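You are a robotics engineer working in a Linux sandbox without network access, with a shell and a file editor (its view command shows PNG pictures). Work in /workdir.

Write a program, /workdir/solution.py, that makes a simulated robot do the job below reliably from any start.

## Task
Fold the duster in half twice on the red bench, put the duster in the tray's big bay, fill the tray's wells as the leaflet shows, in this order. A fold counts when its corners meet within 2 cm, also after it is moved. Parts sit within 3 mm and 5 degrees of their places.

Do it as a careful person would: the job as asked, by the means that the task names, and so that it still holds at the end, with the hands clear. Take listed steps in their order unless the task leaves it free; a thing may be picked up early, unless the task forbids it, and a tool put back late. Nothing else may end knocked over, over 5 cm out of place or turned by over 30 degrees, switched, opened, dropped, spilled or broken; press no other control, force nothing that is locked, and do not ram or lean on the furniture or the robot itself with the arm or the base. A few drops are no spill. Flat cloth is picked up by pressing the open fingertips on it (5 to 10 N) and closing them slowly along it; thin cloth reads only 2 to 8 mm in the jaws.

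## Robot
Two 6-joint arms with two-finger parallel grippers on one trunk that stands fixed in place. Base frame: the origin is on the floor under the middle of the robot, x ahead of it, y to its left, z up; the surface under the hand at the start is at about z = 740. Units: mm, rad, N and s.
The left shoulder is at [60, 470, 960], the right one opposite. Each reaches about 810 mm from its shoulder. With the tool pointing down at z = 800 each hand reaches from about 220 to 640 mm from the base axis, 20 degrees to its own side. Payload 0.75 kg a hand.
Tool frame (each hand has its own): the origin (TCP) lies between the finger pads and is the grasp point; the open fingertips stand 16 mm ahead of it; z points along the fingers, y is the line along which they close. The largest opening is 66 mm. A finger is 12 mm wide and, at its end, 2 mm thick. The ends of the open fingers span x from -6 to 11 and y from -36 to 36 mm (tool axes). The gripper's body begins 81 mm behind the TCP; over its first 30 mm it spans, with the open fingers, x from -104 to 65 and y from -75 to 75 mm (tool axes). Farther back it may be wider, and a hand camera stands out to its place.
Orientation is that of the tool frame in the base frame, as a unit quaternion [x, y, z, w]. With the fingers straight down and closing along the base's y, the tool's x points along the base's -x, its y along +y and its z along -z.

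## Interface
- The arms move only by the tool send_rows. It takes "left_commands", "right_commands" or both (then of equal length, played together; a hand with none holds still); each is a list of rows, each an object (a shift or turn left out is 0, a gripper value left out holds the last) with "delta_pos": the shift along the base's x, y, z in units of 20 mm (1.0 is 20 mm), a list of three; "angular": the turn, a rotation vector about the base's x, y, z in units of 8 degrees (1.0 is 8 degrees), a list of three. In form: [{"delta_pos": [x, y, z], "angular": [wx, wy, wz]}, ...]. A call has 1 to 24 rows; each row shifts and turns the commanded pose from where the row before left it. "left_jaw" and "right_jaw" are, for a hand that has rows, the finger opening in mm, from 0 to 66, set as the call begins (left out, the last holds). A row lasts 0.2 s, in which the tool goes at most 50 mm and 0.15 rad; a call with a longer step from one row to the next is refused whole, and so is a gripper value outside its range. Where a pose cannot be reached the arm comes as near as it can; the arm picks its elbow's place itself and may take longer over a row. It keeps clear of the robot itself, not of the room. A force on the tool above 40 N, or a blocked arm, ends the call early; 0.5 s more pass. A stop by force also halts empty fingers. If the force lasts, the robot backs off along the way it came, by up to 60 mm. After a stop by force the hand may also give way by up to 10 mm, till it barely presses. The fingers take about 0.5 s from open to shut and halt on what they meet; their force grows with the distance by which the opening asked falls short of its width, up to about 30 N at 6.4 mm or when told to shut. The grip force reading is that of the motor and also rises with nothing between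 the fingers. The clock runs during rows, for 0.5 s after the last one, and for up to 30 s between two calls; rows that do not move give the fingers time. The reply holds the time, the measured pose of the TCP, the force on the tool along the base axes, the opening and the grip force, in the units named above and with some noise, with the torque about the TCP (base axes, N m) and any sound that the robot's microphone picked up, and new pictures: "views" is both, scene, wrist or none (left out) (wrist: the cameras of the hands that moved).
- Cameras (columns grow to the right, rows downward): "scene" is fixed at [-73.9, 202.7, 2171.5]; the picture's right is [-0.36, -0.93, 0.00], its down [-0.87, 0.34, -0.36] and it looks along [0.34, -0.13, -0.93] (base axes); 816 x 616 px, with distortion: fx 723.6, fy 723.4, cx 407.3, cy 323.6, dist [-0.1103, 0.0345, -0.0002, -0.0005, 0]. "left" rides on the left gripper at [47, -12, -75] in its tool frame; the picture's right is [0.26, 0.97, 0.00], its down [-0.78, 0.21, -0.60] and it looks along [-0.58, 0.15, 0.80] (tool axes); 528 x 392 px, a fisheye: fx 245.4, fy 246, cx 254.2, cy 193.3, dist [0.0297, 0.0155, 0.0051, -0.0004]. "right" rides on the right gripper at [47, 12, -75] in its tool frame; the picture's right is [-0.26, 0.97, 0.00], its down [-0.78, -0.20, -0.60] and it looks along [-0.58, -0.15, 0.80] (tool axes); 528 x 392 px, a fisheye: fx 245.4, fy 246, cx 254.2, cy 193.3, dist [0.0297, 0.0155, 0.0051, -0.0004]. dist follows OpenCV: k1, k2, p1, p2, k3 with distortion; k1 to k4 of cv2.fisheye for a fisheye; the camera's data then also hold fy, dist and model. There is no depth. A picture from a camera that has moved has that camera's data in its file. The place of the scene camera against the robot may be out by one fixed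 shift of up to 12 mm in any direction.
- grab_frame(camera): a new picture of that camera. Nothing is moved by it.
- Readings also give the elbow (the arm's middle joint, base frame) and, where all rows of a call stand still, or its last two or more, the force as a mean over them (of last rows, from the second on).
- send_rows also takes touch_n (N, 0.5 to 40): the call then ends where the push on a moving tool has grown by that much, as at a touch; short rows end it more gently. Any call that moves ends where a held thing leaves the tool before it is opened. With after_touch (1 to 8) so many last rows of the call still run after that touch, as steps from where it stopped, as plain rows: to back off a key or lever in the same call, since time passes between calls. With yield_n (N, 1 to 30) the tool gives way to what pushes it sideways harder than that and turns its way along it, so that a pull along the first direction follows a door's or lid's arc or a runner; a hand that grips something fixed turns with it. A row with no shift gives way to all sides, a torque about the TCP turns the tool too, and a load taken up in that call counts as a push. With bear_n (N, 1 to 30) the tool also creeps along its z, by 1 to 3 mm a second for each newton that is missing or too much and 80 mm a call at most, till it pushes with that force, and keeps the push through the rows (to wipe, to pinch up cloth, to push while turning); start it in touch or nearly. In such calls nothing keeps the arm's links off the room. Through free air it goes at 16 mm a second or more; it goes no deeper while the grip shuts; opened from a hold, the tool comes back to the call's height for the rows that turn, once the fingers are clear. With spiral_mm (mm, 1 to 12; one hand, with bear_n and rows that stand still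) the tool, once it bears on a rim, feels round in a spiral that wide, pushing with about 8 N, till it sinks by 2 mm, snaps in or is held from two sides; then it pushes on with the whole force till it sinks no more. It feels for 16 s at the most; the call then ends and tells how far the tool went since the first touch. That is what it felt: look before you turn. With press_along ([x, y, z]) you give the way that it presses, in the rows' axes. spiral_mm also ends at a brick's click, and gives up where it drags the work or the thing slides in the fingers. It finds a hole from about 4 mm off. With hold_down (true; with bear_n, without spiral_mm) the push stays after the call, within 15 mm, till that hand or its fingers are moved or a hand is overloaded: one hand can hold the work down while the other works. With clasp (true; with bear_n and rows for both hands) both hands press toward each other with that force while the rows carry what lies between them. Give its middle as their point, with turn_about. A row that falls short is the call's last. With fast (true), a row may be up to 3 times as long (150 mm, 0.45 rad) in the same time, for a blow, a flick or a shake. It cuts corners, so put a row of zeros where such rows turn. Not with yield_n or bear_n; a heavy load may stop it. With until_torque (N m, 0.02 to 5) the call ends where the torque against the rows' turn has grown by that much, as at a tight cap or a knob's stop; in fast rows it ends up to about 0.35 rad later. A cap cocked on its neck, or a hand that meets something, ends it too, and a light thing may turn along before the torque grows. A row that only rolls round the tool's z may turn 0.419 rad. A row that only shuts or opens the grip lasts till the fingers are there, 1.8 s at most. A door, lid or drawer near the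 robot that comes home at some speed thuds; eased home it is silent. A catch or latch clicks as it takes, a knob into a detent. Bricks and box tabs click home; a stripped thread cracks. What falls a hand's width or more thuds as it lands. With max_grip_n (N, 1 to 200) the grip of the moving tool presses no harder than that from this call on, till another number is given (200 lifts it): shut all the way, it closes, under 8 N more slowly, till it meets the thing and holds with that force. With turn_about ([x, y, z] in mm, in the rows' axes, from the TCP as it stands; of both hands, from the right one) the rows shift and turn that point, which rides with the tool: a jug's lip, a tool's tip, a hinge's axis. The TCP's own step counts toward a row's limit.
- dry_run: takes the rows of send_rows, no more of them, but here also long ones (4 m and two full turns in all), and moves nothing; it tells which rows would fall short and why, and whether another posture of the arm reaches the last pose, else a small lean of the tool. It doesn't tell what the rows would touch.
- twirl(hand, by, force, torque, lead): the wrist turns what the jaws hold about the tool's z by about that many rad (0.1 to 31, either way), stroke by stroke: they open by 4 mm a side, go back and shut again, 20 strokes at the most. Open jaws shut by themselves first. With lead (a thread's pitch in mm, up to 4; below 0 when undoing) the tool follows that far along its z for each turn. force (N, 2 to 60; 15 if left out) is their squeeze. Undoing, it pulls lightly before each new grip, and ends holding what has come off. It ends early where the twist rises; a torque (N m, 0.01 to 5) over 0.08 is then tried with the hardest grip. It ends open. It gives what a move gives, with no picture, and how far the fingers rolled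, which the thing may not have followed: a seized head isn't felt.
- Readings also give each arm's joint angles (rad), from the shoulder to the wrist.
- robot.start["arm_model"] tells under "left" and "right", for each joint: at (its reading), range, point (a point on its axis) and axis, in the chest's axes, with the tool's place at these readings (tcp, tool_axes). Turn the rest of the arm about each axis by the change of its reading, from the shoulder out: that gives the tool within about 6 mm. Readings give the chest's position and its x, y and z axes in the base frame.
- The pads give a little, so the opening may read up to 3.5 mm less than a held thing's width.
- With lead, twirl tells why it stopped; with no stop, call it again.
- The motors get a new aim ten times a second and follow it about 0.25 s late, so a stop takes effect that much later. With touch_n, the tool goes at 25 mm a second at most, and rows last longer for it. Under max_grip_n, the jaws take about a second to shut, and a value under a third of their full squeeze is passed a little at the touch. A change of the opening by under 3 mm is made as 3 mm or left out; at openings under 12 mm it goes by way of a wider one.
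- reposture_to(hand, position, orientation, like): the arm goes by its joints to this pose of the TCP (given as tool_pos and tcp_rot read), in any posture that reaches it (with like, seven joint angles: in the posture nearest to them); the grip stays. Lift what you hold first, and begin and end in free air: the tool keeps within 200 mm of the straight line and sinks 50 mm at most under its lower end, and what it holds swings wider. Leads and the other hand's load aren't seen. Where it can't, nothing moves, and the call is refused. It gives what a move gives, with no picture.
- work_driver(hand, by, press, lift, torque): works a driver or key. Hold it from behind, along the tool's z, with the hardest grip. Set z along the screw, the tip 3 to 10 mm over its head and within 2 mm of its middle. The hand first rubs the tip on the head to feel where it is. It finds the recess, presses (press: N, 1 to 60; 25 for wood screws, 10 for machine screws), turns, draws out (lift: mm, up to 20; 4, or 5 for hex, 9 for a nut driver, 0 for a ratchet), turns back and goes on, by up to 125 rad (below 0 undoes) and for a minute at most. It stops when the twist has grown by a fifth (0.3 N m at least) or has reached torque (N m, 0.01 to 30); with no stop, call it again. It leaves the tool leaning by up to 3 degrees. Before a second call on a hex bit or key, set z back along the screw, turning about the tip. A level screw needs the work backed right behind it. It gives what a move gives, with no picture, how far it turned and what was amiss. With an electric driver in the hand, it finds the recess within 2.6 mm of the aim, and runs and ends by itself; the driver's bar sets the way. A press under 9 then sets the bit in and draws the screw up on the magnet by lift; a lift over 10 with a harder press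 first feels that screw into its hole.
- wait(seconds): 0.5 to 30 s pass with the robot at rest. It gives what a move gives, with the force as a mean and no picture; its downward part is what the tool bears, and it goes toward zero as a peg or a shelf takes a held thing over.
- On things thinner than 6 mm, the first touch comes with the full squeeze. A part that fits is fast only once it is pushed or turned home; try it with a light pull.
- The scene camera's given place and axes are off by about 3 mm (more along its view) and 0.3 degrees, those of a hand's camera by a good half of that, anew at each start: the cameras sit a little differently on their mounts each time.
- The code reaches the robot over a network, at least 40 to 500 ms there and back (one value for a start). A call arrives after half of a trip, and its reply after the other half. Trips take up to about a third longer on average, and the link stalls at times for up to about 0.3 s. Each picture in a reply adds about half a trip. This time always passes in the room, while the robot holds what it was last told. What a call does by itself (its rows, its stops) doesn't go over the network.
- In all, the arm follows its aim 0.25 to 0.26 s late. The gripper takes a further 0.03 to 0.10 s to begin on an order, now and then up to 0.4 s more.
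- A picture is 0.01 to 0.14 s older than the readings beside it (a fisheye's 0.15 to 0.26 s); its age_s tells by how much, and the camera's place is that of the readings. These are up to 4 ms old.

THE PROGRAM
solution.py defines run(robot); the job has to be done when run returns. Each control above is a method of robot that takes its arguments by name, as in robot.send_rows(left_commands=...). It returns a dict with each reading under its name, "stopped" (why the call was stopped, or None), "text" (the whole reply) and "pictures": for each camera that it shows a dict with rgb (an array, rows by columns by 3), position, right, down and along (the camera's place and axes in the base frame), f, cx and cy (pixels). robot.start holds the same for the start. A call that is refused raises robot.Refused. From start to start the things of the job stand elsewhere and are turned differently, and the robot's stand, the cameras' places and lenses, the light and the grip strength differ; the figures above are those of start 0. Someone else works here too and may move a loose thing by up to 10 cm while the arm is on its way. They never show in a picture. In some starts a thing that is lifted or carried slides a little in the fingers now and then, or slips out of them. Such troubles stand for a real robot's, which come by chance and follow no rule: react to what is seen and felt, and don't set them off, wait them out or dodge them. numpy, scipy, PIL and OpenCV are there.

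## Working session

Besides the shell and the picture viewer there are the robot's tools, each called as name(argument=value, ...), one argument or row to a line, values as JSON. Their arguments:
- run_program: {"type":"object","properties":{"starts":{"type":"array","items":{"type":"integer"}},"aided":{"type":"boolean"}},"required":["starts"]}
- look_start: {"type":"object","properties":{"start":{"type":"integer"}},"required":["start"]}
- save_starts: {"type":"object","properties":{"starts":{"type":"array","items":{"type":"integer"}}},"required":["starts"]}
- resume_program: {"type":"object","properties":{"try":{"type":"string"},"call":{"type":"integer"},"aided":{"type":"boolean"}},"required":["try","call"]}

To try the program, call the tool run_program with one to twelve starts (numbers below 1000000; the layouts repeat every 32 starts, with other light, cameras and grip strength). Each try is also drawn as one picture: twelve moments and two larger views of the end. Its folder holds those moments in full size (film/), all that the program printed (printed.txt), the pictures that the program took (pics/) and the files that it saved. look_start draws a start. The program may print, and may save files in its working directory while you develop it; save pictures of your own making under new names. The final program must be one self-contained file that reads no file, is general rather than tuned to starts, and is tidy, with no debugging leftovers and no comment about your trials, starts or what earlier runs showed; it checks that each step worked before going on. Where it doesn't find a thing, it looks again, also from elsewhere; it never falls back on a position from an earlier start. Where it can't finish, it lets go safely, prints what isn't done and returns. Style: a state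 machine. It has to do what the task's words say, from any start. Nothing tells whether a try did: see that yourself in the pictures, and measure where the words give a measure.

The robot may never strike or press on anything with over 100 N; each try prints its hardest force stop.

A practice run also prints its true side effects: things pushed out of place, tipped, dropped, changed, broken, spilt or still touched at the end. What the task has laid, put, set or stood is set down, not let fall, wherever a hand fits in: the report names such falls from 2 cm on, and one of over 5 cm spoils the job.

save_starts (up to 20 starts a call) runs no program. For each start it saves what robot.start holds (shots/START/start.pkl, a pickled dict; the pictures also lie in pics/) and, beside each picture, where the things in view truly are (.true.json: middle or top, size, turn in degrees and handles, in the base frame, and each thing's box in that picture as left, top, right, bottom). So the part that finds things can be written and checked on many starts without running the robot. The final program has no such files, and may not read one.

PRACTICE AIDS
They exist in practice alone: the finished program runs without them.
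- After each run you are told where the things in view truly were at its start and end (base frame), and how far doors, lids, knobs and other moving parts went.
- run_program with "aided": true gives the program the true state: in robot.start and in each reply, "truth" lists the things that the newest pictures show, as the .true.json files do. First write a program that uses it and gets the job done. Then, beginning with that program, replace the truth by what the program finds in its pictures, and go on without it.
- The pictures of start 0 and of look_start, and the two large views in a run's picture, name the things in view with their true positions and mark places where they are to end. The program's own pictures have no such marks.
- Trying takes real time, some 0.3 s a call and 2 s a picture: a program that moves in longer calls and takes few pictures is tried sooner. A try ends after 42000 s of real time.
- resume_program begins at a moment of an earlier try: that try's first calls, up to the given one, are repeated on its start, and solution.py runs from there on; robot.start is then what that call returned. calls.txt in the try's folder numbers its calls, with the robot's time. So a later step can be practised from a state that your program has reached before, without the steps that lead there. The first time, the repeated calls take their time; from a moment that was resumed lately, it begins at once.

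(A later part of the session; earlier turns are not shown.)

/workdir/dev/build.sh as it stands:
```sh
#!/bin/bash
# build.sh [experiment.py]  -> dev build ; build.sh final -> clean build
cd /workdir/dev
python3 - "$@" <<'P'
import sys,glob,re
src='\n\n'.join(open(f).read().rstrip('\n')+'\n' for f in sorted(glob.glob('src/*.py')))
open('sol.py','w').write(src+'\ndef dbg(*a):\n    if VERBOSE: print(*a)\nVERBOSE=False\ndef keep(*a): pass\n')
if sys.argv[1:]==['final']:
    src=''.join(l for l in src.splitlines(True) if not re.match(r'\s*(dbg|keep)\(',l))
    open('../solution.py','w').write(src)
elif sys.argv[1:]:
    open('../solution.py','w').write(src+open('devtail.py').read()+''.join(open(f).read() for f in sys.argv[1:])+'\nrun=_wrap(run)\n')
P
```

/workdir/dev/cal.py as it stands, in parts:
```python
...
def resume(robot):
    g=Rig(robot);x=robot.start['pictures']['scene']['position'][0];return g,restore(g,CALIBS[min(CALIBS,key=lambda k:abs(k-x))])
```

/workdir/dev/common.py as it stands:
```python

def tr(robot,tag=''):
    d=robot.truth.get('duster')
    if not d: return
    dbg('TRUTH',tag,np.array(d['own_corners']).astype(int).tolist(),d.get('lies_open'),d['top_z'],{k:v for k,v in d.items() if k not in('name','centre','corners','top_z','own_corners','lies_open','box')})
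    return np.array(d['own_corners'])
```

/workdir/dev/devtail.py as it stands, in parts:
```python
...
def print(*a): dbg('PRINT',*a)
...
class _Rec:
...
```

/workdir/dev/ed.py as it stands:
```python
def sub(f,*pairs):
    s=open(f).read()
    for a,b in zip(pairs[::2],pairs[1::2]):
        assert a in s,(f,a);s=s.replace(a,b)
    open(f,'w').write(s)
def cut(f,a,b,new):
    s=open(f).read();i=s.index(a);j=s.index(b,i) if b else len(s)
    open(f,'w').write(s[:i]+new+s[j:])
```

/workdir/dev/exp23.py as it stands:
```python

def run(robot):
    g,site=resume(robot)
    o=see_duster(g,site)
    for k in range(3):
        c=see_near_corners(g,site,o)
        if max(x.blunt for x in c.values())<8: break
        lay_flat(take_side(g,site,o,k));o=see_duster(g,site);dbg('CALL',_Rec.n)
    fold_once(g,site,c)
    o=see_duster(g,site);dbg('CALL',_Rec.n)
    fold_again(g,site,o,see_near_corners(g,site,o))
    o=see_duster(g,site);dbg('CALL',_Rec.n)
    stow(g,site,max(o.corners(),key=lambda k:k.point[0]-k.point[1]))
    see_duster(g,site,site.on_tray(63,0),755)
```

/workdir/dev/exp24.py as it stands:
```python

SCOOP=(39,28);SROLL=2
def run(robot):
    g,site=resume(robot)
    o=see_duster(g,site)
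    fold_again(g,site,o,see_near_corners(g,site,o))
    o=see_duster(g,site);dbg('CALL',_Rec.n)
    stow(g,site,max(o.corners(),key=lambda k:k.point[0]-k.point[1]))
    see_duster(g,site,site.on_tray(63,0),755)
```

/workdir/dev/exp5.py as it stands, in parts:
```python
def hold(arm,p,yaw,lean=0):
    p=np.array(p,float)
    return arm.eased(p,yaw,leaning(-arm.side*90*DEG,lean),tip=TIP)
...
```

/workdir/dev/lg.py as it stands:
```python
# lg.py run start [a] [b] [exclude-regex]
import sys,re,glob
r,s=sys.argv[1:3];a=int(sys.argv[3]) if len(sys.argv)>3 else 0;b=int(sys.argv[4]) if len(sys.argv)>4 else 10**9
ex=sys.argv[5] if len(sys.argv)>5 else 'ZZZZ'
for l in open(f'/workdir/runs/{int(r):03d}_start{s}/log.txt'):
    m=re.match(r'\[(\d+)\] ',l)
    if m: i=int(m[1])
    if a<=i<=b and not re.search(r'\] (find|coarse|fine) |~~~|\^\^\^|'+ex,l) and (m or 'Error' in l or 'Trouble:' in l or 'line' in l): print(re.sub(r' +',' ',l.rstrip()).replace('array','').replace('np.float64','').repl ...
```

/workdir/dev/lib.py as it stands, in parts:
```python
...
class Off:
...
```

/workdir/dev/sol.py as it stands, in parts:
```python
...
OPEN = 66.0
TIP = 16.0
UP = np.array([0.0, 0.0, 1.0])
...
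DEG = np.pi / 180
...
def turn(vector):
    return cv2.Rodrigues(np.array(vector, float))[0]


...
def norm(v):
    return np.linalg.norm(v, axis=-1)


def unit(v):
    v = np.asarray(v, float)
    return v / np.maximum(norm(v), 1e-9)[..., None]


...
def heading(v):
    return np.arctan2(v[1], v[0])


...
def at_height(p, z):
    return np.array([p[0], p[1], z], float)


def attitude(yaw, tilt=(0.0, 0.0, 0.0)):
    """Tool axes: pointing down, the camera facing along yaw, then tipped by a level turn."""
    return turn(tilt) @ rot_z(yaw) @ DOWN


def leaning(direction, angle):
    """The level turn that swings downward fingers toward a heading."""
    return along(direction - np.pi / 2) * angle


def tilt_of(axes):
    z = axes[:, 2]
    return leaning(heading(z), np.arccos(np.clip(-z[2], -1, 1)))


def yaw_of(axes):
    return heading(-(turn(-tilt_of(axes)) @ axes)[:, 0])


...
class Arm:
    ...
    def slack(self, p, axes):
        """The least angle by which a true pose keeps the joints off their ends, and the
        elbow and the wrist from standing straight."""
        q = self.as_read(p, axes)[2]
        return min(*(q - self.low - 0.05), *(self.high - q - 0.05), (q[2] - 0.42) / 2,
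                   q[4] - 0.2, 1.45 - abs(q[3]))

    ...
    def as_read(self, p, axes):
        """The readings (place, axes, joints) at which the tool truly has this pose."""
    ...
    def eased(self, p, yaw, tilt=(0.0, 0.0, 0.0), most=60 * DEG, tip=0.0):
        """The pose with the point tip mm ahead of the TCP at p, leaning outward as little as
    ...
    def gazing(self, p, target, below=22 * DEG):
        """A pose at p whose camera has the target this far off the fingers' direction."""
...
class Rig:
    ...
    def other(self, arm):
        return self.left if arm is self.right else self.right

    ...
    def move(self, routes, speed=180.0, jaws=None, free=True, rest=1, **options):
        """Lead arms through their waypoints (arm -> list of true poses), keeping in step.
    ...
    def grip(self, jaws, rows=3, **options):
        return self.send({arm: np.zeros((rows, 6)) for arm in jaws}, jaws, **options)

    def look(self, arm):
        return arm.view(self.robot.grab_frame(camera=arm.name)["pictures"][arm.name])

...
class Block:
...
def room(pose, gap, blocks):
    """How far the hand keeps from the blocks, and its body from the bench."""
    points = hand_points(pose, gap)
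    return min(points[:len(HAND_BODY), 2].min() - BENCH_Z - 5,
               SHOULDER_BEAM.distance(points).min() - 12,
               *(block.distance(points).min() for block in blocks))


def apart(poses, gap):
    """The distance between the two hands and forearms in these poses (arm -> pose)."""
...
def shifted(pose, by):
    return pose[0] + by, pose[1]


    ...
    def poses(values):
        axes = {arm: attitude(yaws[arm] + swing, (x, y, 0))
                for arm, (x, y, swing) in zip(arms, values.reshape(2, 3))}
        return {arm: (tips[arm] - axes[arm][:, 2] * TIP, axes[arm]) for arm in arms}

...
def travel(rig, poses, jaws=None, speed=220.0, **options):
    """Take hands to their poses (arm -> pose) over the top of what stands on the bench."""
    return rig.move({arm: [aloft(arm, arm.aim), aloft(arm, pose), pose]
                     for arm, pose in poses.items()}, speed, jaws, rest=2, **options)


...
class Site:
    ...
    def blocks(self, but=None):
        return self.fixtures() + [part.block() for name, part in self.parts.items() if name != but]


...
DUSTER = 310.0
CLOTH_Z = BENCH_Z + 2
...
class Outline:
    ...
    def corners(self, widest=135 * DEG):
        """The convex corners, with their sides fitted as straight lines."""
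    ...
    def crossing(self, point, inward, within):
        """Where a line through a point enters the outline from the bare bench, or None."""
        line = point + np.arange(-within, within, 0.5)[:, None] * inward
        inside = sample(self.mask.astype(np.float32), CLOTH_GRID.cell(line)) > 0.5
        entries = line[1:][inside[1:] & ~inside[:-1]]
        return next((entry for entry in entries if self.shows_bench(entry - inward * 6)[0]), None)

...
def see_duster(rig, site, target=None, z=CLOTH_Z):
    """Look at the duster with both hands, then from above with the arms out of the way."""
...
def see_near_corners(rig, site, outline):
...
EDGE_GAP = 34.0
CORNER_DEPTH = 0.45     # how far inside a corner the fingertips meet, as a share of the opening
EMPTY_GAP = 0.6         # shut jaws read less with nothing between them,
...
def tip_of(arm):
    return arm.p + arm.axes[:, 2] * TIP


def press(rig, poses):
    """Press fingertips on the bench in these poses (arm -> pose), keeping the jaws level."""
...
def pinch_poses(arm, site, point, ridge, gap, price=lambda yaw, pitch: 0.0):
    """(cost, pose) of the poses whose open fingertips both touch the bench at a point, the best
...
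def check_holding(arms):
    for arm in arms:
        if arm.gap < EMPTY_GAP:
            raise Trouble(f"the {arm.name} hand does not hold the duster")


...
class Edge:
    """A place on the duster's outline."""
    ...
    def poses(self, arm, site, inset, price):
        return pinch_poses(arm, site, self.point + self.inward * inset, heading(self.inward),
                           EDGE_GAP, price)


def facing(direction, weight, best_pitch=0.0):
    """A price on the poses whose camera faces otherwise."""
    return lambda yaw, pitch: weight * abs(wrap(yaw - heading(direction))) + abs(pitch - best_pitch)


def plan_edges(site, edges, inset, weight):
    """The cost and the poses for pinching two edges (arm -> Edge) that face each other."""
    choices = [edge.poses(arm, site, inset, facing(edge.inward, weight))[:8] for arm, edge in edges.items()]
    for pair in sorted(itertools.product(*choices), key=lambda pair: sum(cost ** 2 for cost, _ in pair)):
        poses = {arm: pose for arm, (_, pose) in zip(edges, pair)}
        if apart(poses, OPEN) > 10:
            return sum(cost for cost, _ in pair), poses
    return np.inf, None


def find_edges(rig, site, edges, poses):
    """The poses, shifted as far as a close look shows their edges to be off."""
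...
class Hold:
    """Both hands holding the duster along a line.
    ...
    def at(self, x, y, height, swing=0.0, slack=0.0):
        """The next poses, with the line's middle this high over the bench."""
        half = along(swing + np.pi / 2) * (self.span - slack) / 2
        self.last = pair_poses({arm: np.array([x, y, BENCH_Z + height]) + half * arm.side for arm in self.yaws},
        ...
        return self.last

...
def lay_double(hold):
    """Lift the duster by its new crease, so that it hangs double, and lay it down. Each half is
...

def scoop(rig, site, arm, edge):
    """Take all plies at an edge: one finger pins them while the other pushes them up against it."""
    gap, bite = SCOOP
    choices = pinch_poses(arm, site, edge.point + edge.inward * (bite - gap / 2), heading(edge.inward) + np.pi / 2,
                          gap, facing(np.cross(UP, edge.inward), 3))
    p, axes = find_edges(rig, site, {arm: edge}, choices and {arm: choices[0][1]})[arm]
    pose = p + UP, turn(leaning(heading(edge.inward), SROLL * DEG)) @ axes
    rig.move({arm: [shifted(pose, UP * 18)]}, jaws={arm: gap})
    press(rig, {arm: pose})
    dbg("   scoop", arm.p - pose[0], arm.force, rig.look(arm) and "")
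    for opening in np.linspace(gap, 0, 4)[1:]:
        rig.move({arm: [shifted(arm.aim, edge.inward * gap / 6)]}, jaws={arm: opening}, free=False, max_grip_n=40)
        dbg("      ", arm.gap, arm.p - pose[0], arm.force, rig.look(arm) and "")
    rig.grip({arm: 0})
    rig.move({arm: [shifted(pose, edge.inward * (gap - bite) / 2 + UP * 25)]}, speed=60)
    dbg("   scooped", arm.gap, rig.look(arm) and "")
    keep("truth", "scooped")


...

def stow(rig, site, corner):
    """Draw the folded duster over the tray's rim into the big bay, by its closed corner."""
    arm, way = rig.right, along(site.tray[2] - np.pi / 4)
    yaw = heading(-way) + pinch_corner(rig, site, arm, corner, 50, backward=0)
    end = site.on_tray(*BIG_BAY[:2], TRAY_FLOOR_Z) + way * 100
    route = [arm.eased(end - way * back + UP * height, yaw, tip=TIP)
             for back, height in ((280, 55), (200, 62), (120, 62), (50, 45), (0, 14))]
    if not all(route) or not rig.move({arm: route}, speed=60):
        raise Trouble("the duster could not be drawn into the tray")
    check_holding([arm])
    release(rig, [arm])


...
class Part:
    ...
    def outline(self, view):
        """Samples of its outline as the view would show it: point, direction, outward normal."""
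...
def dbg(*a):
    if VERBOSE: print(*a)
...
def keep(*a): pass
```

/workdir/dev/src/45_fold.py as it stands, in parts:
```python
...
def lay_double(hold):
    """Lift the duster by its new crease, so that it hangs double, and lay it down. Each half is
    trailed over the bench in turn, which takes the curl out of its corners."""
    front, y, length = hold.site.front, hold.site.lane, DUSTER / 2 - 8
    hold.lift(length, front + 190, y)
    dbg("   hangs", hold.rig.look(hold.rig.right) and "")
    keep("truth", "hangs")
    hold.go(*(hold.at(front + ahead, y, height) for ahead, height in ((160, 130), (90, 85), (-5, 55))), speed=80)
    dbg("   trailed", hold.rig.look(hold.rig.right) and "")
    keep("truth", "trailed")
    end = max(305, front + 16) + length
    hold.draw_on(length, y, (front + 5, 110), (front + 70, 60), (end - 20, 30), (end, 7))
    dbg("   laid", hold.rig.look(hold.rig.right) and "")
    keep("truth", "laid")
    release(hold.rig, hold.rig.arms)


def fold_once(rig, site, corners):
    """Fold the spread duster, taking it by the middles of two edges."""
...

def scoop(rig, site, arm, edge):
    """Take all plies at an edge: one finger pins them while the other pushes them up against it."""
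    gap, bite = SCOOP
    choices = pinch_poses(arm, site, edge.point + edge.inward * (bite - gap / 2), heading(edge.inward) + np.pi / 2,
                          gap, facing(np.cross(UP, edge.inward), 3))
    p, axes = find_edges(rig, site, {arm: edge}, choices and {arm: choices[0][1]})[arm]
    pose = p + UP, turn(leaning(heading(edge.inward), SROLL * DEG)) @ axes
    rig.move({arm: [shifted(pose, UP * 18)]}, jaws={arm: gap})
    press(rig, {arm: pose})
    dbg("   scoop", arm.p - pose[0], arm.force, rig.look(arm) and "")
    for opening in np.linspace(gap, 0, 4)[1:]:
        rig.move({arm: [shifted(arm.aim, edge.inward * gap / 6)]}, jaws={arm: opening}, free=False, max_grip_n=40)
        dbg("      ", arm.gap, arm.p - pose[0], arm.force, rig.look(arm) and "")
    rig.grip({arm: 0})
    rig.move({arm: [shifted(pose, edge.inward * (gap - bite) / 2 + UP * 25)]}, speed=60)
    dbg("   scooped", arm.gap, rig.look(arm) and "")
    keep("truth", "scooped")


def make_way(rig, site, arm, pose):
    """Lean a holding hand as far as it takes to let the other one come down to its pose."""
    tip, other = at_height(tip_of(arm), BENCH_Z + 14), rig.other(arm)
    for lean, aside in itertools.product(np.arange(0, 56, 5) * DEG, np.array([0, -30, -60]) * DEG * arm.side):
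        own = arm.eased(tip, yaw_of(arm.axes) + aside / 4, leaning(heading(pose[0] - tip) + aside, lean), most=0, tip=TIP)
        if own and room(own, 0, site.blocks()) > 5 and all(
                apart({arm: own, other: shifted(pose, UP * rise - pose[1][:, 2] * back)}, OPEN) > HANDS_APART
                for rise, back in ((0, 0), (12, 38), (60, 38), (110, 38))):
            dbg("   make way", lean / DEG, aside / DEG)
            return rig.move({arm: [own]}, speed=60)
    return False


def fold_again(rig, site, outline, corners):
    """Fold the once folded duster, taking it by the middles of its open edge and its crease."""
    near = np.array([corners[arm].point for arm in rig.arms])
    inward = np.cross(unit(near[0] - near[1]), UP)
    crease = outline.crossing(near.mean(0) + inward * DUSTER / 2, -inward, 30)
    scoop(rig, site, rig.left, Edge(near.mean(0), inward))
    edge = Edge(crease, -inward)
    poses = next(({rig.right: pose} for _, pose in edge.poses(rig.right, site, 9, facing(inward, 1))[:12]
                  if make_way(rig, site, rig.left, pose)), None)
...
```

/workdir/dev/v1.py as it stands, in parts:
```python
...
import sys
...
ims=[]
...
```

```bash
cd /workdir/dev; ./build.sh; cat > t5.py <<'E'
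from lib import *
from sol import *
import sol
o=Off(41,24,cal=14);o.at(24);g=o.rig;site=o.site;L,R=g.arms
print(tip_of(L),yaw_of(L.axes)/DEG,L.joints,L.low,L.high)
edge=Edge(np.array([470,45,742.]),np.array([-1.,0,0]))
ch=edge.poses(R,site,9,facing(np.array([1.,0,0]),1))[:12]
print([(round(c,2),round(yaw_of(p[1])/DEG),round(norm(tilt_of(p[1]))/DEG)) for c,p in ch])
pose=ch[0][1]
tip=at_height(tip_of(L),754)
for lean in (0,10,20,30,40):
  for aside in (30,0,-30,-60):
    ax=attitude(yaw_of(L.axes)+aside*DEG/4,leaning(heading(pose[0]-tip)+aside*DEG,lean*DEG));own=(tip-ax[:,2]*TIP,ax)
    print(lean,aside,round(L.slack(*own),2),L.as_read(*own)[2].round(2),round(room(own,0,site.blocks())),[round(apart({L:own,R:shifted(pose,UP*r-pose[1][:,2]*b)},OPEN)) for r,b in ((0,0),(12,38),(60,38),(110,38))])
E
python3 t5.py
```

```text
[319.68  43.61 760.87] 90.01913818364659 [-1.02  0.74  1.4  -0.04  0.93 -2.65] [-3.05 -1.82  0.03 -3.05 -1.83 -3.05] [3.05 1.22 3.11 3.05 2.2  3.05]
[(np.float64(1.03), 12, 28), (np.float64(1.21), 12, 35), (np.float64(1.4), 12, 42), (np.float64(1.5), 24, 28), (np.float64(1.69), 24, 35), (np.float64(1.87), 24, 42), (np.float64(1.97), 36, 21), (np.float64(2.15), 36, 28), (np.float64(2.33), 36, 35), (np.float64(2.52), 36, 42), (np.float64(2.79), 48, 21), (np.float64(2.97), 48, 28)]
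0 30 0.26 [-1.01  0.75  1.4  -0.09  0.92 -2.74] 46 [-36, -55, -37, -39]
0 0 0.39 [-1.01  0.75  1.4  -0.09  0.92 -2.61] 50 [-37, -55, -37, -39]
0 -30 0.42 [-1.01  0.75  1.4  -0.09  0.92 -2.48] 46 [-38, -55, -37, -39]
0 -60 0.42 [-1.01  0.75  1.4  -0.09  0.92 -2.35] 43 [-38, -55, -37, -39]
10 30 0.07 [-1.08  0.76  1.4   0.12  0.93 -2.93] 28 [-32, -37, -17, -6]
10 0 0.19 [-1.07  0.7   1.5   0.12  0.79 -2.81] 29 [-30, -29, -15, -5]
10 -30 0.39 [-1.05  0.67  1.58  0.04  0.67 -2.61] 28 [-31, -27, -12, -6]
10 -60 0.43 [-1.    0.65  1.6  -0.1   0.63 -2.34] 33 [-33, -22, -17, -10]
20 30 -0.1 [-1.15  0.79  1.38  0.32  0.98 -3.11] 11 [-18, -21, -15, 29]
20 0 -0.07 [-1.14  0.68  1.59  0.38  0.71 -3.07] 11 [-15, -21, -13, 31]
20 -30 0.13 [-1.09  0.61  1.73  0.29  0.46 -2.87] 11 [-15, -20, -13, 29]
20 -60 0.15 [-1.    0.59  1.78 -0.12  0.35 -2.32] 23 [-23, -21, -10, 17]
30 30 -0.02 [-1.22  0.83  1.35  0.49  1.07  3.03] -2 [-14, -17, 1, 29]
30 0 0.09 [-1.21  0.69  1.65  0.67  0.69  2.91] -3 [-10, -12, 5, 34]
30 -30 0.12 [-1.13  0.59  1.86  0.81  0.32  2.88] -2 [-11, -13, 0, 30]
30 -60 -0.14 [-1.    0.56  1.93 -0.33  0.06 -2.11] 14 [-14, -15, -3, 28]
40 30 0.09 [-1.28  0.9   1.3   0.63  1.17  2.91] -13 [-6, -6, 16, 46]
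40 0 0.38 [-1.28  0.72  1.69  0.94  0.74  2.63] -14 [-2, -3, 21, 53]
40 -30 -0.06 [-1.18  0.6   1.96  1.51  0.34  2.16] -13 [-2, -4, 15, 45]
40 -60 -1.64 [-1.    0.56  2.05 -3.09  0.12  0.65] 6 [-8, -7, 10, 39]
```

```bash
cd /workdir/dev; python3 - <<'E'
from ed import *
cut('src/45_fold.py','def scoop','def stow','''def scoop(rig, poses, edges):
    """Take all plies at the edges: one finger pins them while the other pushes them up against it."""
    poses = {arm: (p + UP, turn(leaning(heading(edges[arm].inward), 2 * DEG)) @ axes)
             for arm, (p, axes) in poses.items()}
    rig.move({arm: [shifted(pose, UP * 18)] for arm, pose in poses.items()}, jaws=dict.fromkeys(poses, SCOOP_GAP))
    press(rig, poses)
    dbg("   scoop", [(arm.p - pose[0], arm.force, rig.look(arm) and "") for arm, pose in poses.items()])
    for gap in np.linspace(SCOOP_GAP, 0, 4)[1:]:
        rig.move({arm: [shifted(arm.aim, edge.inward * SCOOP_GAP / 6)] for arm, edge in edges.items()},
                 jaws=dict.fromkeys(poses, gap), free=False, max_grip_n=40)
    rig.grip(dict.fromkeys(poses, 0))
    rig.move({arm: [shifted(pose, edges[arm].inward * (SCOOP_GAP / 2 - 4) + UP * 20)]
              for arm, pose in poses.items()}, speed=60)
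    dbg("   scooped", [(arm.gap, tip_of(arm), rig.look(arm) and "") for arm in poses])
    keep("truth", "scooped")


def fold_again(rig, site, outline, corners):
    """Fold the once folded duster, taking it by the middles of its open edge and its crease."""
    near = np.array([corners[arm].point for arm in rig.arms])
    way = unit(near[0] - near[1])
    inward = np.cross(way, UP)
    crease = outline.crossing(near.mean(0) + inward * DUSTER / 2, -inward, 30)
    edges = {rig.left: Edge(near.mean(0), inward), rig.right: Edge(crease, -inward)}
    choices = {arm: pinch_poses(arm, site, edge.point + edge.inward * (SCOOP_BITE - SCOOP_GAP / 2), heading(way),
                                SCOOP_GAP, facing(-way * arm.side, 1.5, 25 * DEG)) for arm, edge in edges.items()}
    scoop(rig, find_edges(rig, site, edges, best_pair(choices)[1]), edges)
    check_holding(rig.arms)
    lay_double(Hold(rig, site))


''')
sub('src/43_pinch.py','''def plan_edges(site, edges, inset, weight):
    """The cost and the poses for pinching two edges (arm -> Edge) that face each other."""
    choices = [edge.poses(arm, site, inset, facing(edge.inward, weight))[:8] for arm, edge in edges.items()]
    for pair in sorted(itertools.product(*choices), key=lambda pair: sum(cost ** 2 for cost, _ in pair)):
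        poses = {arm: pose for arm, (_, pose) in zip(edges, pair)}
        if apart(poses, OPEN) > 10:
            return sum(cost for cost, _ in pair), poses
    return np.inf, None
''','''def best_pair(choices):
    """The cost and the poses of the best two choices (arm -> pinch_poses) that leave each other room."""
    pairs = itertools.product(*(own[:12] for own in choices.values()))
    for pair in sorted(pairs, key=lambda pair: sum(cost ** 2 for cost, _ in pair)):
        poses = {arm: pose for arm, (_, pose) in zip(choices, pair)}
        if apart(poses, OPEN) > 10:
            return sum(cost for cost, _ in pair), poses
    return np.inf, None


def plan_edges(site, edges, inset, weight):
    """The best_pair for pinching two edges (arm -> Edge) that face each other."""
    return best_pair({arm: edge.poses(arm, site, inset, facing(edge.inward, weight))
                      for arm, edge in edges.items()})
''','''CORNER_DEPTH =''','''SCOOP_GAP = 39.0        # the opening that scoops up an edge, and how much of it is over the cloth
SCOOP_BITE = 28.0
CORNER_DEPTH =''')
sub('exp24.py','SCOOP=(39,28);SROLL=2\n','')
E
./build.sh; cat > t5.py <<'E'
from lib import *
from sol import *
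import sol
o=Off(41,24,cal=14);o.at(24);g=o.rig;site=o.site;L,R=g.arms
way=np.array([0,1.,0]);inw=np.array([1.,0,0])
for y in (45,20,0):
 for x in (290,305,320,356):
  edges={L:Edge(np.array([x,y,742.]),inw),R:Edge(np.array([x+158,y,742.]),-inw)}
  ch={arm: pinch_poses(arm, site, edge.point + edge.inward * (SCOOP_BITE - SCOOP_GAP / 2), heading(way),SCOOP_GAP, facing(-way * arm.side, 1.5, 25 * DEG)) for arm, edge in edges.items()}
  c,P=best_pair(ch)
  print(y,x,c,P and [(round(yaw_of(p[1])/DEG),round(norm(tilt_of(p[1]))/DEG)) for p in P.values()],P and apart(P,OPEN),P and apart({a:shifted(p,UP*12-p[1][:,2]*38) for a,p in P.items()},OPEN),[len(v) for v in ch.values()])
E
python3 t5.py
```

```text
45 290 0.5934119456780721 [(-90, 28), (90, 28)] 17.064891047904744 41.2675896972985 [137, 36]
45 305 0.5934119456780721 [(-90, 28), (90, 28)] 17.064891047904744 41.2675896972985 [157, 31]
45 320 0.7330382858376183 [(-90, 21), (90, 35)] 17.064891047904737 41.26758969729846 [174, 26]
45 356 1.3181869395545764 [(-90, 21), (78, 42)] 12.281421868842619 34.39408805828224 [183, 11]
20 290 0.5934119456780721 [(-90, 28), (90, 28)] 17.064891047904744 41.2675896972985 [132, 53]
20 305 0.5934119456780721 [(-90, 28), (90, 28)] 17.064891047904744 41.2675896972985 [149, 47]
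20 320 0.5934119456780721 [(-90, 28), (90, 28)] 17.064891047904744 41.2675896972985 [157, 35]
20 356 0.9162978572970231 [(-90, 21), (90, 42)] 28.094947367492924 49.818787594981885 [165, 20]
0 290 0.5934119456780721 [(-90, 28), (90, 28)] 17.06489104790475 41.2675896972985 [124, 69]
0 305 0.5934119456780721 [(-90, 28), (90, 28)] 17.06489104790475 41.2675896972985 [140, 59]
0 320 0.5934119456780721 [(-90, 28), (90, 28)] 17.06489104790475 41.2675896972985 [145, 50]
0 356 0.5934119456780721 [(-90, 28), (90, 28)] 17.06489104790475 41.2675896972985 [153, 32]
```

```bash
cd /workdir/dev; ./build.sh common.py cal.py exp24.py
```

```text
(no output)
```

resume_program(
  try="038_start24",
  call=226,
  aided=true,
)

```text
start 24: the program ran to its end; ended at 585 s after 57 calls; force stops 0; side effects: none; picture: runs/042_start24/film.png
truly, at the start (base frame, mm): duster middle [451.0, 9.0, 758.0], its own corners [[377.0, 108.0, 741.0], [442.0, 40.0, 741.0], [514.0, -133.0, 741.0], [383.0, 34.0, 747.0]], 27% lying open; red bench top [590.0, 0.0, 740.0], turned -90.0 degrees; tray's big bay top [531.0, -305.0, 748.0], turned -90.0 degrees; oil bottle middle [587.0, 505.0, 785.0], turned 15.0 degrees; beeswax tin middle [322.0, 267.0, 758.0], turned 168.0 degrees; soap bottle middle [384.0, 448.0, 785.0], turned -89.0 degrees; black filler stick middle [712.0, 379.0, 768.0], turned 149.0 degrees; red filler stick middle [492.0, 252.0, 768.0], turned 163.0 degrees; cream filler stick middle [612.0, 178.0, 768.0], turned 69.0 degrees; cork rubber middle [630.0, 272.0, 765.0], turned 65.0 degrees; wooden kit tray middle [468.0, -305.0, 756.0], turned -90.0 degrees
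truly, at the end (base frame, mm): duster middle [528.0, -240.0, 764.0], its own corners [[514.0, -105.0, 743.0], [620.0, -202.0, 753.0], [539.0, -314.0, 750.0], [431.0, -139.0, 751.0]], 29% lying open; red bench top [590.0, 0.0, 740.0], turned -90.0 degrees; tray's big bay top [531.0, -305.0, 748.0], turned -90.0 degrees; oil bottle middle [587.0, 505.0, 785.0], turned 15.0 degrees; beeswax tin middle [322.0, 267.0, 758.0], turned 168.0 degrees; soap bottle middle [384.0, 448.0, 785.0], turned -89.0 degrees; black filler stick middle [712.0, 379.0, 768.0], turned 149.0 degrees; red filler stick middle [503.0, 292.0, 768.0], turned 158.0 degrees; cream filler stick middle [564.0, 352.0, 768.0], turned 76.0 degrees; cork rubber middle [630.0, 272.0, 765.0], turned 65.0 degrees; wooden kit tray middle [468.0, -305.0, 756.0], turned -90.0 degrees
```

```bash
cd /workdir/dev; python3 lg.py 42 24 9; python3 v1.py 42 24 9 48
```

```text
[11] edge left [-8.5 -0. 0. ]
[11] edge right [-4.5 -0. 0. ]
[13] press [('l',14,(2.0),(743.9)),('r',12,(2.3),(745.5))]
[15] scoop [(([-1.5,0.2,1.9]),([-5.3,10.2,13.8]),''),(([ 0.1,-0.6,3.4]),([-7.1,-8.7,11.6]),'')]
[22] scooped [(2.4,([331.5,43.3,758.9]),''),(1.6,([436. ,41.2,754.2]),'')]
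[22] TRUTH scooped [[332,-119,743],[327,-112,751],[308,179,741],[308,168,741]] 0.42 [12. 11.]
[23] go [(2.2,([420.,98.,920.]),-178,19),(1.6,([422.,-8.,917.]),1,24)]
[24] hangs
[24] TRUTH hangs [[415,53,771],[392,63,785],[447,144,824],[442,129,829]] 0.13 [29. 17.]
[25] go [(2.2,([229.,98.,794.]),-176,34),(1.6,([228.,-9.,800.]),-10,28)]
[26] trailed
[26] TRUTH trailed [[324,30,742],[302,47,741],[363,131,741],[343,113,741]] 0.27 [28. 27.]
[27] go [(2.2,([207.,101.,916.]),-178,26),(1.6,([206.,-8.,913.]),-1,20)]
[29] go [(2.0,([452.,97.,750.]),-179,20),(1.6,([454.,-10.,754.]),2,22)]
[30] laid
[30] TRUTH laid [[264,-26,749],[309,75,742],[388,147,751],[294,-99,741]] 0.33 []
[37] see 0.35 [202.9 259.4] [(258,-15,53),(269,-83,53),(486,121,97),(379,152,92),(298,83,90)]
[37] frame [[253.0,71.0],[276.0,-86.0],[572.0,3.0],[492.0,119.0]]
[37] TRUTH [[265,-25,747],[309,74,742],[392,146,750],[295,-99,741]] 0.34 []
[37] CALL 39
[39] close look right [9.6 6.6 0. ] 78
[41] press [('r',12,(0.8),(747.7))]
[42] press [('r',12,(0.3),(747.8))]
[43] pressed [('r',49,43,([1.5,3.7,6.7]),([-5.,-8.,12.]),'')]
[45] pinched [1.6] [([476.8,112.4,748.8])]
[55] see 0.30 [158.1 293.7] [(438,-197,145),(509,-334,126),(601,-368,72),(604,-192,22),(591,-213,78),(576,-161,93),(538,-148,157),(502,-87,46),(430,-115,59)]
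[55] frame [[433.0,-118.0],[525.0,-345.0],[597.0,-369.0],[504.0,-94.0]]
[55] TRUTH [[514,-105,743],[620,-202,753],[539,-314,750],[431,-139,751]] 0.29 []
```

View /workdir/tmp/a.png

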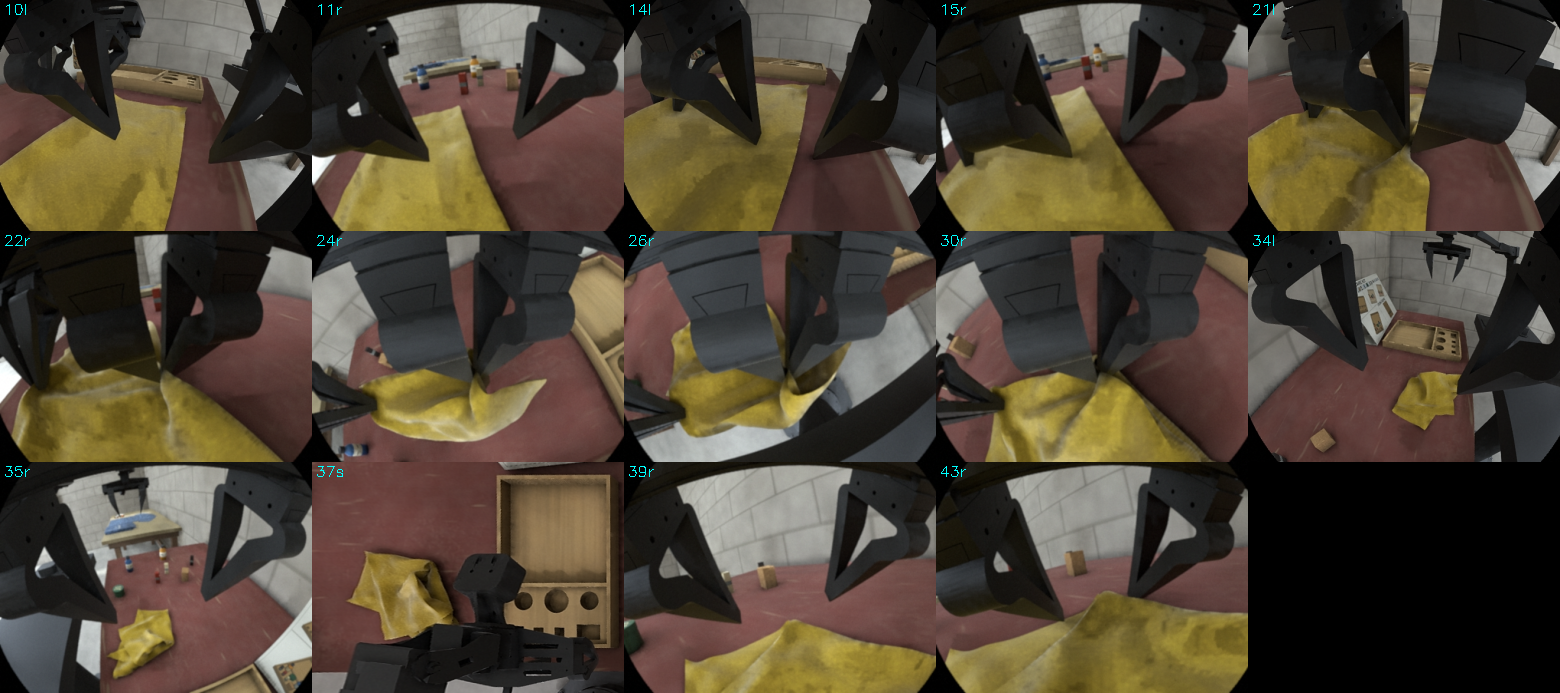

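```bash
cd /workdir/dev; sed -n '/^def fold/,$p' src_v1/45_fold.py | head -120; ls /workdir/runs | tail -60 | tr '\n' ' '
```

```text
def fold(hold, width, y):
    """Fold a held duster in half; False if it had to be laid down unfolded."""
    inset = max(30, 305 - hold.site.front)
    for last in (False, False, True):
        hold.lift(DUSTER, y)
        hold.draw_on(DUSTER, y, inset, 120)
        if not last and hold.fold_back(width, y, inset):
            return True
    hold.lay_down()
    return False


def edge_spots(outline):
    """Places just inside the outline, a hand's width from a corner: (fault, point, inward)."""
    spots = []
    for corner, sign in itertools.product(outline.corners(), (1, -1)):
        run = outline.stretch(corner.index + sign * 75 - 15, corner.index + sign * 75 + 15)
        point, way = run.mean(0), unit(run[-1] - run[0])
        inward = np.cross(UP, way) * (1 if outline.covers(point + np.cross(UP, way) * 8)[0] else -1)
        bend = abs(unit(point - corner.point) @ inward) + (75 - norm(point - corner.point)) / 30
        spots.append((bend + abs(corner.angle - 85 * DEG), point + inward * 12, inward))
    return spots


def pinch_nearest_corner(rig, site, arm, middle):
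    """Have a hand pinch the corner of the duster that lies nearest to the robot."""
    travel(rig, {arm: arm.gazing(middle + [-10, arm.side * 150, 210], middle, below=5 * DEG)},
           jaws={arm: OPEN})
    outline = Outline([rig.look(arm), rig.overview()], site)
    keep("outline", outline)
    corner = min(filter(outline.is_free, outline.corners(150 * DEG)),
                 key=lambda corner: corner.point[0], default=None)
    if corner is None:
        raise Trouble("the duster trails no corner")
    dbg("nearest corner", corner.point, corner.angle / DEG)
    return pinch_beside(rig, site, arm, corner, ONE_PLY_GAP)


def shake_out(rig, site, outline, attempt):
    """Open a heaped duster.

    Hung from a point beside one corner, it trails the opposite corner. Stretched between these
    two it falls in a lopsided fold that bares a third corner, next to the second.
    """
    front, y = site.front, site.lane
    spots = sorted(edge_spots(outline), key=lambda spot: spot[0] + (spot[1][1] - y) / 400)
    for _, point, inward in spots[attempt % 3:] + spots:
        first = rig.right if point[1] < y + 40 else rig.left
        poses = pinch_poses(first, site, point, heading(inward), 40)
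        if poses:
            break
    else:
        raise Trouble("the duster lies out of reach")
    dbg("first grip", first.name, point)
    pinch(rig, site, {first: poses[0][1]}, {}, 40)
    second, yaw = rig.other(first), yaw_of(first.axes)

    def dangle(x, y, z):
        return first.eased(np.array([x, y, z]), yaw, most=80 * DEG, tip=TIP)

    lane = first.side * 30 + y / 2
    route = [dangle(min(outline.middle[0], 480), (outline.middle[1] + point[1]) / 2, BENCH_Z + 240),
             dangle(front + 60, lane, BENCH_Z + 420), dangle(front - 50, lane, BENCH_Z + 420),
             dangle(front - 25, lane, BENCH_Z + 230), dangle(front + 120, lane, BENCH_Z + 170),
             dangle(max(front, 270) + 330, lane + first.side * 40, BENCH_Z + 130)]
    if not all(route) or not rig.move({first: route}, speed=110):
        raise Trouble("the duster could not be lifted")
    check_holding([first])
    pinches = pinch_nearest_corner(rig, site, second, np.array([front + 130, lane, CLOTH_Z]))
    hold = Hold(rig, site, min(norm(tip_of(first) - tip_of(second)) + 25, 350),
                {first: yaw, second: -second.side * np.pi / 2})
    hold.lift(245, y + 15)
    hold.draw_on(245, y + 15, max(50, 330 - front), 50)
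    hold.release([first])
    pinches.update(pinch_nearest_corner(rig, site, first, np.array([front + 110, y, CLOTH_Z])))
    hold = Hold.by_corners(rig, site, DUSTER, pinches, rig.arms)
    dbg("spans", hold.span, norm(tip_of(first) - tip_of(second)))
    hold.span = min(hold.span, norm(tip_of(first) - tip_of(second)) + 15)
    return hold


def stow(rig, site, corner):
    """Take the folded duster by its four corners and draw it into the big bay."""
    arm = rig.right
    poses = pinch_poses(arm, site, corner.point + corner.inward * 26, heading(corner.inward), OPEN,
                        lambda yaw: 0.5 * (along(yaw) @ corner.inward < 0))
    if not poses:
        raise Trouble("the folded duster lies out of reach")
    pinch(rig, site, {arm: poses[0][1]}, {arm: corner}, OPEN)
    way = along(site.tray[2] - np.pi / 4)
    yaw = yaw_of(arm.axes) + heading(-way) - heading(corner.inward)
    end = site.on_tray(*BIG_BAY[:2], TRAY_FLOOR_Z) + way * 88
    start = tip_of(arm) + corner.inward * 70
    route = [arm.eased(at_height(start, BENCH_Z + 250), yaw_of(arm.axes), tip=TIP)] + [
        arm.eased(end - way * back + UP * height, yaw, tip=TIP)
        for back, height in ((260, 245), (170, 185), (90, 115), (25, 55), (0, 14))]
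    if not all(route) or not rig.move({arm: route}, speed=100):
        raise Trouble("the duster could not be carried to the tray")
    check_holding([arm])
    dbg("   in bay", rig.look(arm) and arm.gap)
    keep("truth", "in bay")
    rig.grip({arm: 30}, rows=4)
    rig.move({arm: [aloft(arm, shifted(arm.aim, UP * 60), 0)]}, speed=80)


def put_down_duster(rig, site):
    """Lay the duster on the bench, however the hands have it."""
    holding = [arm for arm in rig.arms if EMPTY_GAP <= arm.gap < 12]
    for arm in rig.arms:
        if arm not in holding:
            travel(rig, {arm: arm.rest}, jaws={arm: OPEN})
    if not holding:
        return
    if max(tip_of(arm)[2] for arm in holding) > BENCH_Z + 60:
        x, spread = max(site.front, 270), 110 * (len(holding) - 1)
        rig.move({arm: [arm.eased(np.array([x + ahead, site.lane / 2 + arm.side * spread, BENCH_Z + height]),
                                  -arm.side * np.pi / 4, tip=TIP)
                        for ahead, height in ((70, 380), (100, 200), (250, 25))] for arm in holding},
                 speed=110)
    rig.grip(dict.fromkeys(holding, 30), rows=4)
008_start26 009_start1 009_start10 009_start24 009_start28 010_start1 010_start10 010_start24 010_start26 011_start1 012_start1 013_start21 013_start31 013_start5 014_start1 014_start10 014_start21 014_start24 014_start26 014_start5 015_start1 016_start1 017_start1 018_start1 018_start10 018_start21 018_start24 018_start26 018_start5 019_start26 020_start26 021_start26 022_start26 023_start26 024_start26 025_start26 026_start26 027_start26 028_start26 029_start26 030_start26 031_start26 032_start26 033_start1 034_start26 035_start26 036_start1 037_start1 038_start24 039_start24 040_start0 040_start22 040_start3 040_start4 040_start6 040_start7 040_start8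 040_start9 041_start24 042_start24 
```

```bash
cd /workdir/dev; cp -r src src_v3; python3 - <<'E'
from ed import *
cut('src/45_fold.py','def scoop','def stow','''def scoop(rig, site, arm, edge):
    """Take all plies at an edge: one finger pins them while the other pushes them up against it."""
    ahead = np.cross(edge.inward, UP)
    choices = pinch_poses(arm, site, edge.point + edge.inward * (SCOOP_BITE - SCOOP_GAP / 2),
                          heading(ahead), SCOOP_GAP, facing(ahead, 3))
    p, axes = find_edges(rig, site, {arm: edge}, choices and {arm: choices[0][1]})[arm]
    pose = p + UP, turn(leaning(heading(edge.inward), 2 * DEG)) @ axes
    rig.move({arm: [shifted(pose, UP * 18)]}, jaws={arm: SCOOP_GAP})
    press(rig, {arm: pose})
    dbg("   scoop", arm.p - pose[0], arm.force, round(yaw_of(axes) / DEG), round(norm(tilt_of(axes)) / DEG), rig.look(arm) and "")
    for gap in np.linspace(SCOOP_GAP, 0, 4)[1:]:
        rig.move({arm: [shifted(arm.aim, edge.inward * SCOOP_GAP / 6)]}, jaws={arm: gap}, free=False,
                 max_grip_n=40)
    rig.grip({arm: 0})
    rig.move({arm: [shifted(pose, edge.inward * SCOOP_GAP / 2 + UP * 25)]}, speed=60)
    dbg("   scooped", arm.gap, tip_of(arm), rig.look(arm) and "", rig.look(rig.other(arm)) and "")
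    keep("truth", "scooped")
    check_holding([arm])


def fold_again(rig, site, corners):
    """Fold the once folded duster by carrying its right end over to its left end."""
    arm = rig.left
    way = unit(corners[rig.left].point - corners[rig.right].point)
    ahead = np.cross(way, UP)
    end, start = (corners[hand].point + ahead * GRIP_AT for hand in rig.arms)
    travel(rig, {rig.right: rig.right.gazing([300, -260, 900], (start + end) / 2 + UP * 40, 25 * DEG)})
    scoop(rig, site, arm, Edge(start, way))
    start, end, tilt = at_height(tip_of(arm), CLOTH_Z), end - way * SHORT, tilt_of(arm.axes)
    for share, height in PATH:
        rig.move({arm: [arm.eased(start + (end - start) * share + UP * height, heading(ahead),
                                  tilt + leaning(heading(-way), ROLL * DEG) * share, tip=TIP)]}, speed=70)
        dbg("   carry", arm.gap, tip_of(arm), rig.look(rig.right) and "")
        keep("truth", "carry")
    dbg("", rig.look(arm) and "")
    rig.grip({arm: 20}, rows=4)
    rig.move({arm: [shifted(arm.aim, way * 35 + UP * 6), shifted(arm.aim, way * 45 + UP * 60)]}, speed=50)
    dbg("", rig.look(arm) and "", rig.look(rig.right) and "")


''')
sub('src/45_fold.py','front, y, length = hold.site.front, hold.site.lane, DUSTER / 2 - 8','front, y, length = hold.site.front, hold.site.lane + 35, DUSTER / 2 - 8')
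open('exp23.py','w').write('''
GRIP_AT=65;SHORT=22;ROLL=20;PATH=((0.12,70),(0.3,105),(0.5,115),(0.7,95),(0.9,55),(1,14))
def run(robot):
    g,site=resume(robot)
    o=see_duster(g,site)
    fold_once(g,site,see_near_corners(g,site,o))
    dbg('CALL',_Rec.n);o=see_duster(g,site)
    fold_again(g,site,see_near_corners(g,site,o))
    dbg('CALL',_Rec.n);o=see_duster(g,site)
''')
E
./build.sh common.py cal.py exp23.py
```

```text
(no output)
```

resume_program(
  try="014_start24",
  call=196,
  aided=true,
)

```text
start 24: the program ran to its end; ended at 514 s after 61 calls; force stops 0; side effects: care cloth is still touched; picture: runs/043_start24/film.png
truly, at the start (base frame, mm): duster middle [451.0, 9.0, 758.0], its own corners [[377.0, 108.0, 741.0], [442.0, 40.0, 741.0], [514.0, -133.0, 741.0], [383.0, 34.0, 747.0]], 27% lying open; red bench top [590.0, 0.0, 740.0], turned -90.0 degrees; tray's big bay top [531.0, -305.0, 748.0], turned -90.0 degrees; oil bottle middle [587.0, 505.0, 785.0], turned 15.0 degrees; beeswax tin middle [322.0, 267.0, 758.0], turned 168.0 degrees; soap bottle middle [384.0, 448.0, 785.0], turned -89.0 degrees; black filler stick middle [712.0, 379.0, 768.0], turned 149.0 degrees; red filler stick middle [492.0, 252.0, 768.0], turned 163.0 degrees; cream filler stick middle [612.0, 178.0, 768.0], turned 69.0 degrees; cork rubber middle [630.0, 272.0, 765.0], turned 65.0 degrees; wooden kit tray middle [468.0, -305.0, 756.0], turned -90.0 degrees
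truly, at the end (base frame, mm): duster middle [394.0, 130.0, 769.0], its own corners [[338.0, 141.0, 854.0], [328.0, 151.0, 853.0], [323.0, 225.0, 745.0], [321.0, 221.0, 741.0]], 26% lying open; red bench top [590.0, 0.0, 740.0], turned -90.0 degrees; tray's big bay top [531.0, -305.0, 748.0], turned -90.0 degrees; oil bottle middle [587.0, 505.0, 785.0], turned 15.0 degrees; beeswax tin middle [322.0, 267.0, 758.0], turned 168.0 degrees; soap bottle middle [384.0, 448.0, 785.0], turned -89.0 degrees; black filler stick middle [712.0, 379.0, 768.0], turned 149.0 degrees; red filler stick middle [503.0, 292.0, 768.0], turned 158.0 degrees; cream filler stick middle [564.0, 352.0, 768.0], turned 76.0 degrees; cork rubber middle [630.0, 272.0, 765.0], turned 65.0 degrees; wooden kit tray middle [468.0, -305.0, 756.0], turned -90.0 degrees
~~~~~~~^^^^^^^
TypeError: <run_path>.Arm.spell() argument after * must be an iterable, not NoneType
```

```bash
cd /workdir/dev; python3 lg.py 43 24 0 999 press; python3 v1.py 43 24 19 70
```

```text
[5] see 1.01 [319.1 320.9] [(376,-168,90),(679,-112,90),(623,184,94),(321,146,83)]
[5] frame [[324.0,145.0],[374.0,-174.0],[683.0,-112.0],[624.0,182.0]]
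[5] TRUTH [[683,-129,744],[377,-171,745],[329,137,741],[622,174,752]] 0.97 []
[7] near corner left [323.3 140.2 742. ] [-0.3 -4.3 0. ] 1.65
[8] near corner right [ 372.7 -163.4 742. ] [-1.3 10.4 0. ] 2.50
[11] edge left [-1.2 7.4 0. ]
[11] edge right [ 0.8 -4.9 0. ]
[18] pinched [1.6,1.6] [([476.4,152.5,754.1]),([ 521.2,-123.5,751.4])]
[19] go [(1.6,([420.,222.,917.]),-90,1),(1.6,([423.,-61.,919.]),91,4)]
[20] hangs
[20] TRUTH hangs [[450,-89,778],[431,-83,772],[445,227,775],[454,222,793]] 0.10 [21. 21.]
[21] go [(1.6,([230.,220.,799.]),-88,33),(1.6,([226.,-62.,798.]),91,32)]
[22] trailed
[22] TRUTH trailed [[343,-86,748],[337,-81,741],[340,229,748],[327,223,759]] 0.36 [10. 18.]
[23] go [(1.6,([207.,221.,914.]),-90,5),(1.6,([209.,-60.,915.]),90,5)]
[24] go [(1.6,([453.,222.,750.]),-90,2),(1.6,([451.,-62.,753.]),90,3)]
[25] laid
[25] TRUTH laid [[327,-91,744],[322,-82,750],[323,230,743],[322,227,741]] 0.48 [12. 4.]
[27] CALL 29
[32] see 0.53 [163.5 329.5] [(317,-83,105),(469,-78,90),(467,237,93),(317,247,54)]
[32] frame [[314.0,241.0],[311.0,-83.0],[472.0,-78.0],[470.0,238.0]]
[32] TRUTH [[327,-91,745],[321,-82,751],[323,230,744],[322,227,741]] 0.51 [12. 4.]
[34] near corner left [312.5 232.3 742. ] [-1.2 -8.4 0. ] 0.85
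[35] near corner right [316.4 -78.4 742. ] [5.2 4.8 0. ] 2.02
[38] edge left [ 0.1 -4.5 0. ]
[41] >> left hand out of reach,approached as far as the arm can: row 1 (row 1: joint 2 at its end (1 is at the shoulder); short by 6.0 mm and 0.035 rad)
[42] >> left hand out of reach,approached as far as the arm can: row 1 (row 1: joint 2 at its end (1 is at the shoulder); short by 5.0 mm and 0.017 rad)
[43] >> left hand out of reach,approached as far as the arm can: row 1 (row 1: joint 2 at its end (1 is at the shoulder); short by 6.0 mm and 0.017 rad)
[44] scoop [-1.8 0. 0.9] [-0.4 -3.2 14.1] 1 28
[51] scooped 2.20 [377.3 -45.7 743.9]
[51] TRUTH scooped [[337,-53,772],[338,-47,783],[323,225,745],[321,221,741]] 0.45 [13. 6.]
[53] carry 2.20 [376.1 -8.9 802.3]
[53] TRUTH carry [[335,-9,823],[325,-1,825],[323,225,745],[321,221,741]] 0.40 [13. 6.]
[55] carry 2.20 [377.8 30.4 847.6]
[55] TRUTH carry [[337,33,866],[327,43,868],[323,225,745],[321,221,741]] 0.34 [14. 6.]
[57] carry 2.20 [377.8 82.8 858.8]
[57] TRUTH carry [[338,88,877],[328,98,877],[323,225,745],[321,221,741]] 0.28 [14. 6.]
[59] carry 2.20 [377. 133.3 836.4]
[59] TRUTH carry [[338,141,854],[328,151,853],[323,225,745],[321,221,741]] 0.26 [14. 6.]
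[59] Traceback (most recent call last):
 File "solution.py",line 2435,in run
 File "solution.py",line 2470,in run
 File "solution.py",line 1581,in fold_again
 File "solution.py",line 421,in move
TypeError: <run_path>.Arm.spell() argument after * must be an iterable,not NoneType
```

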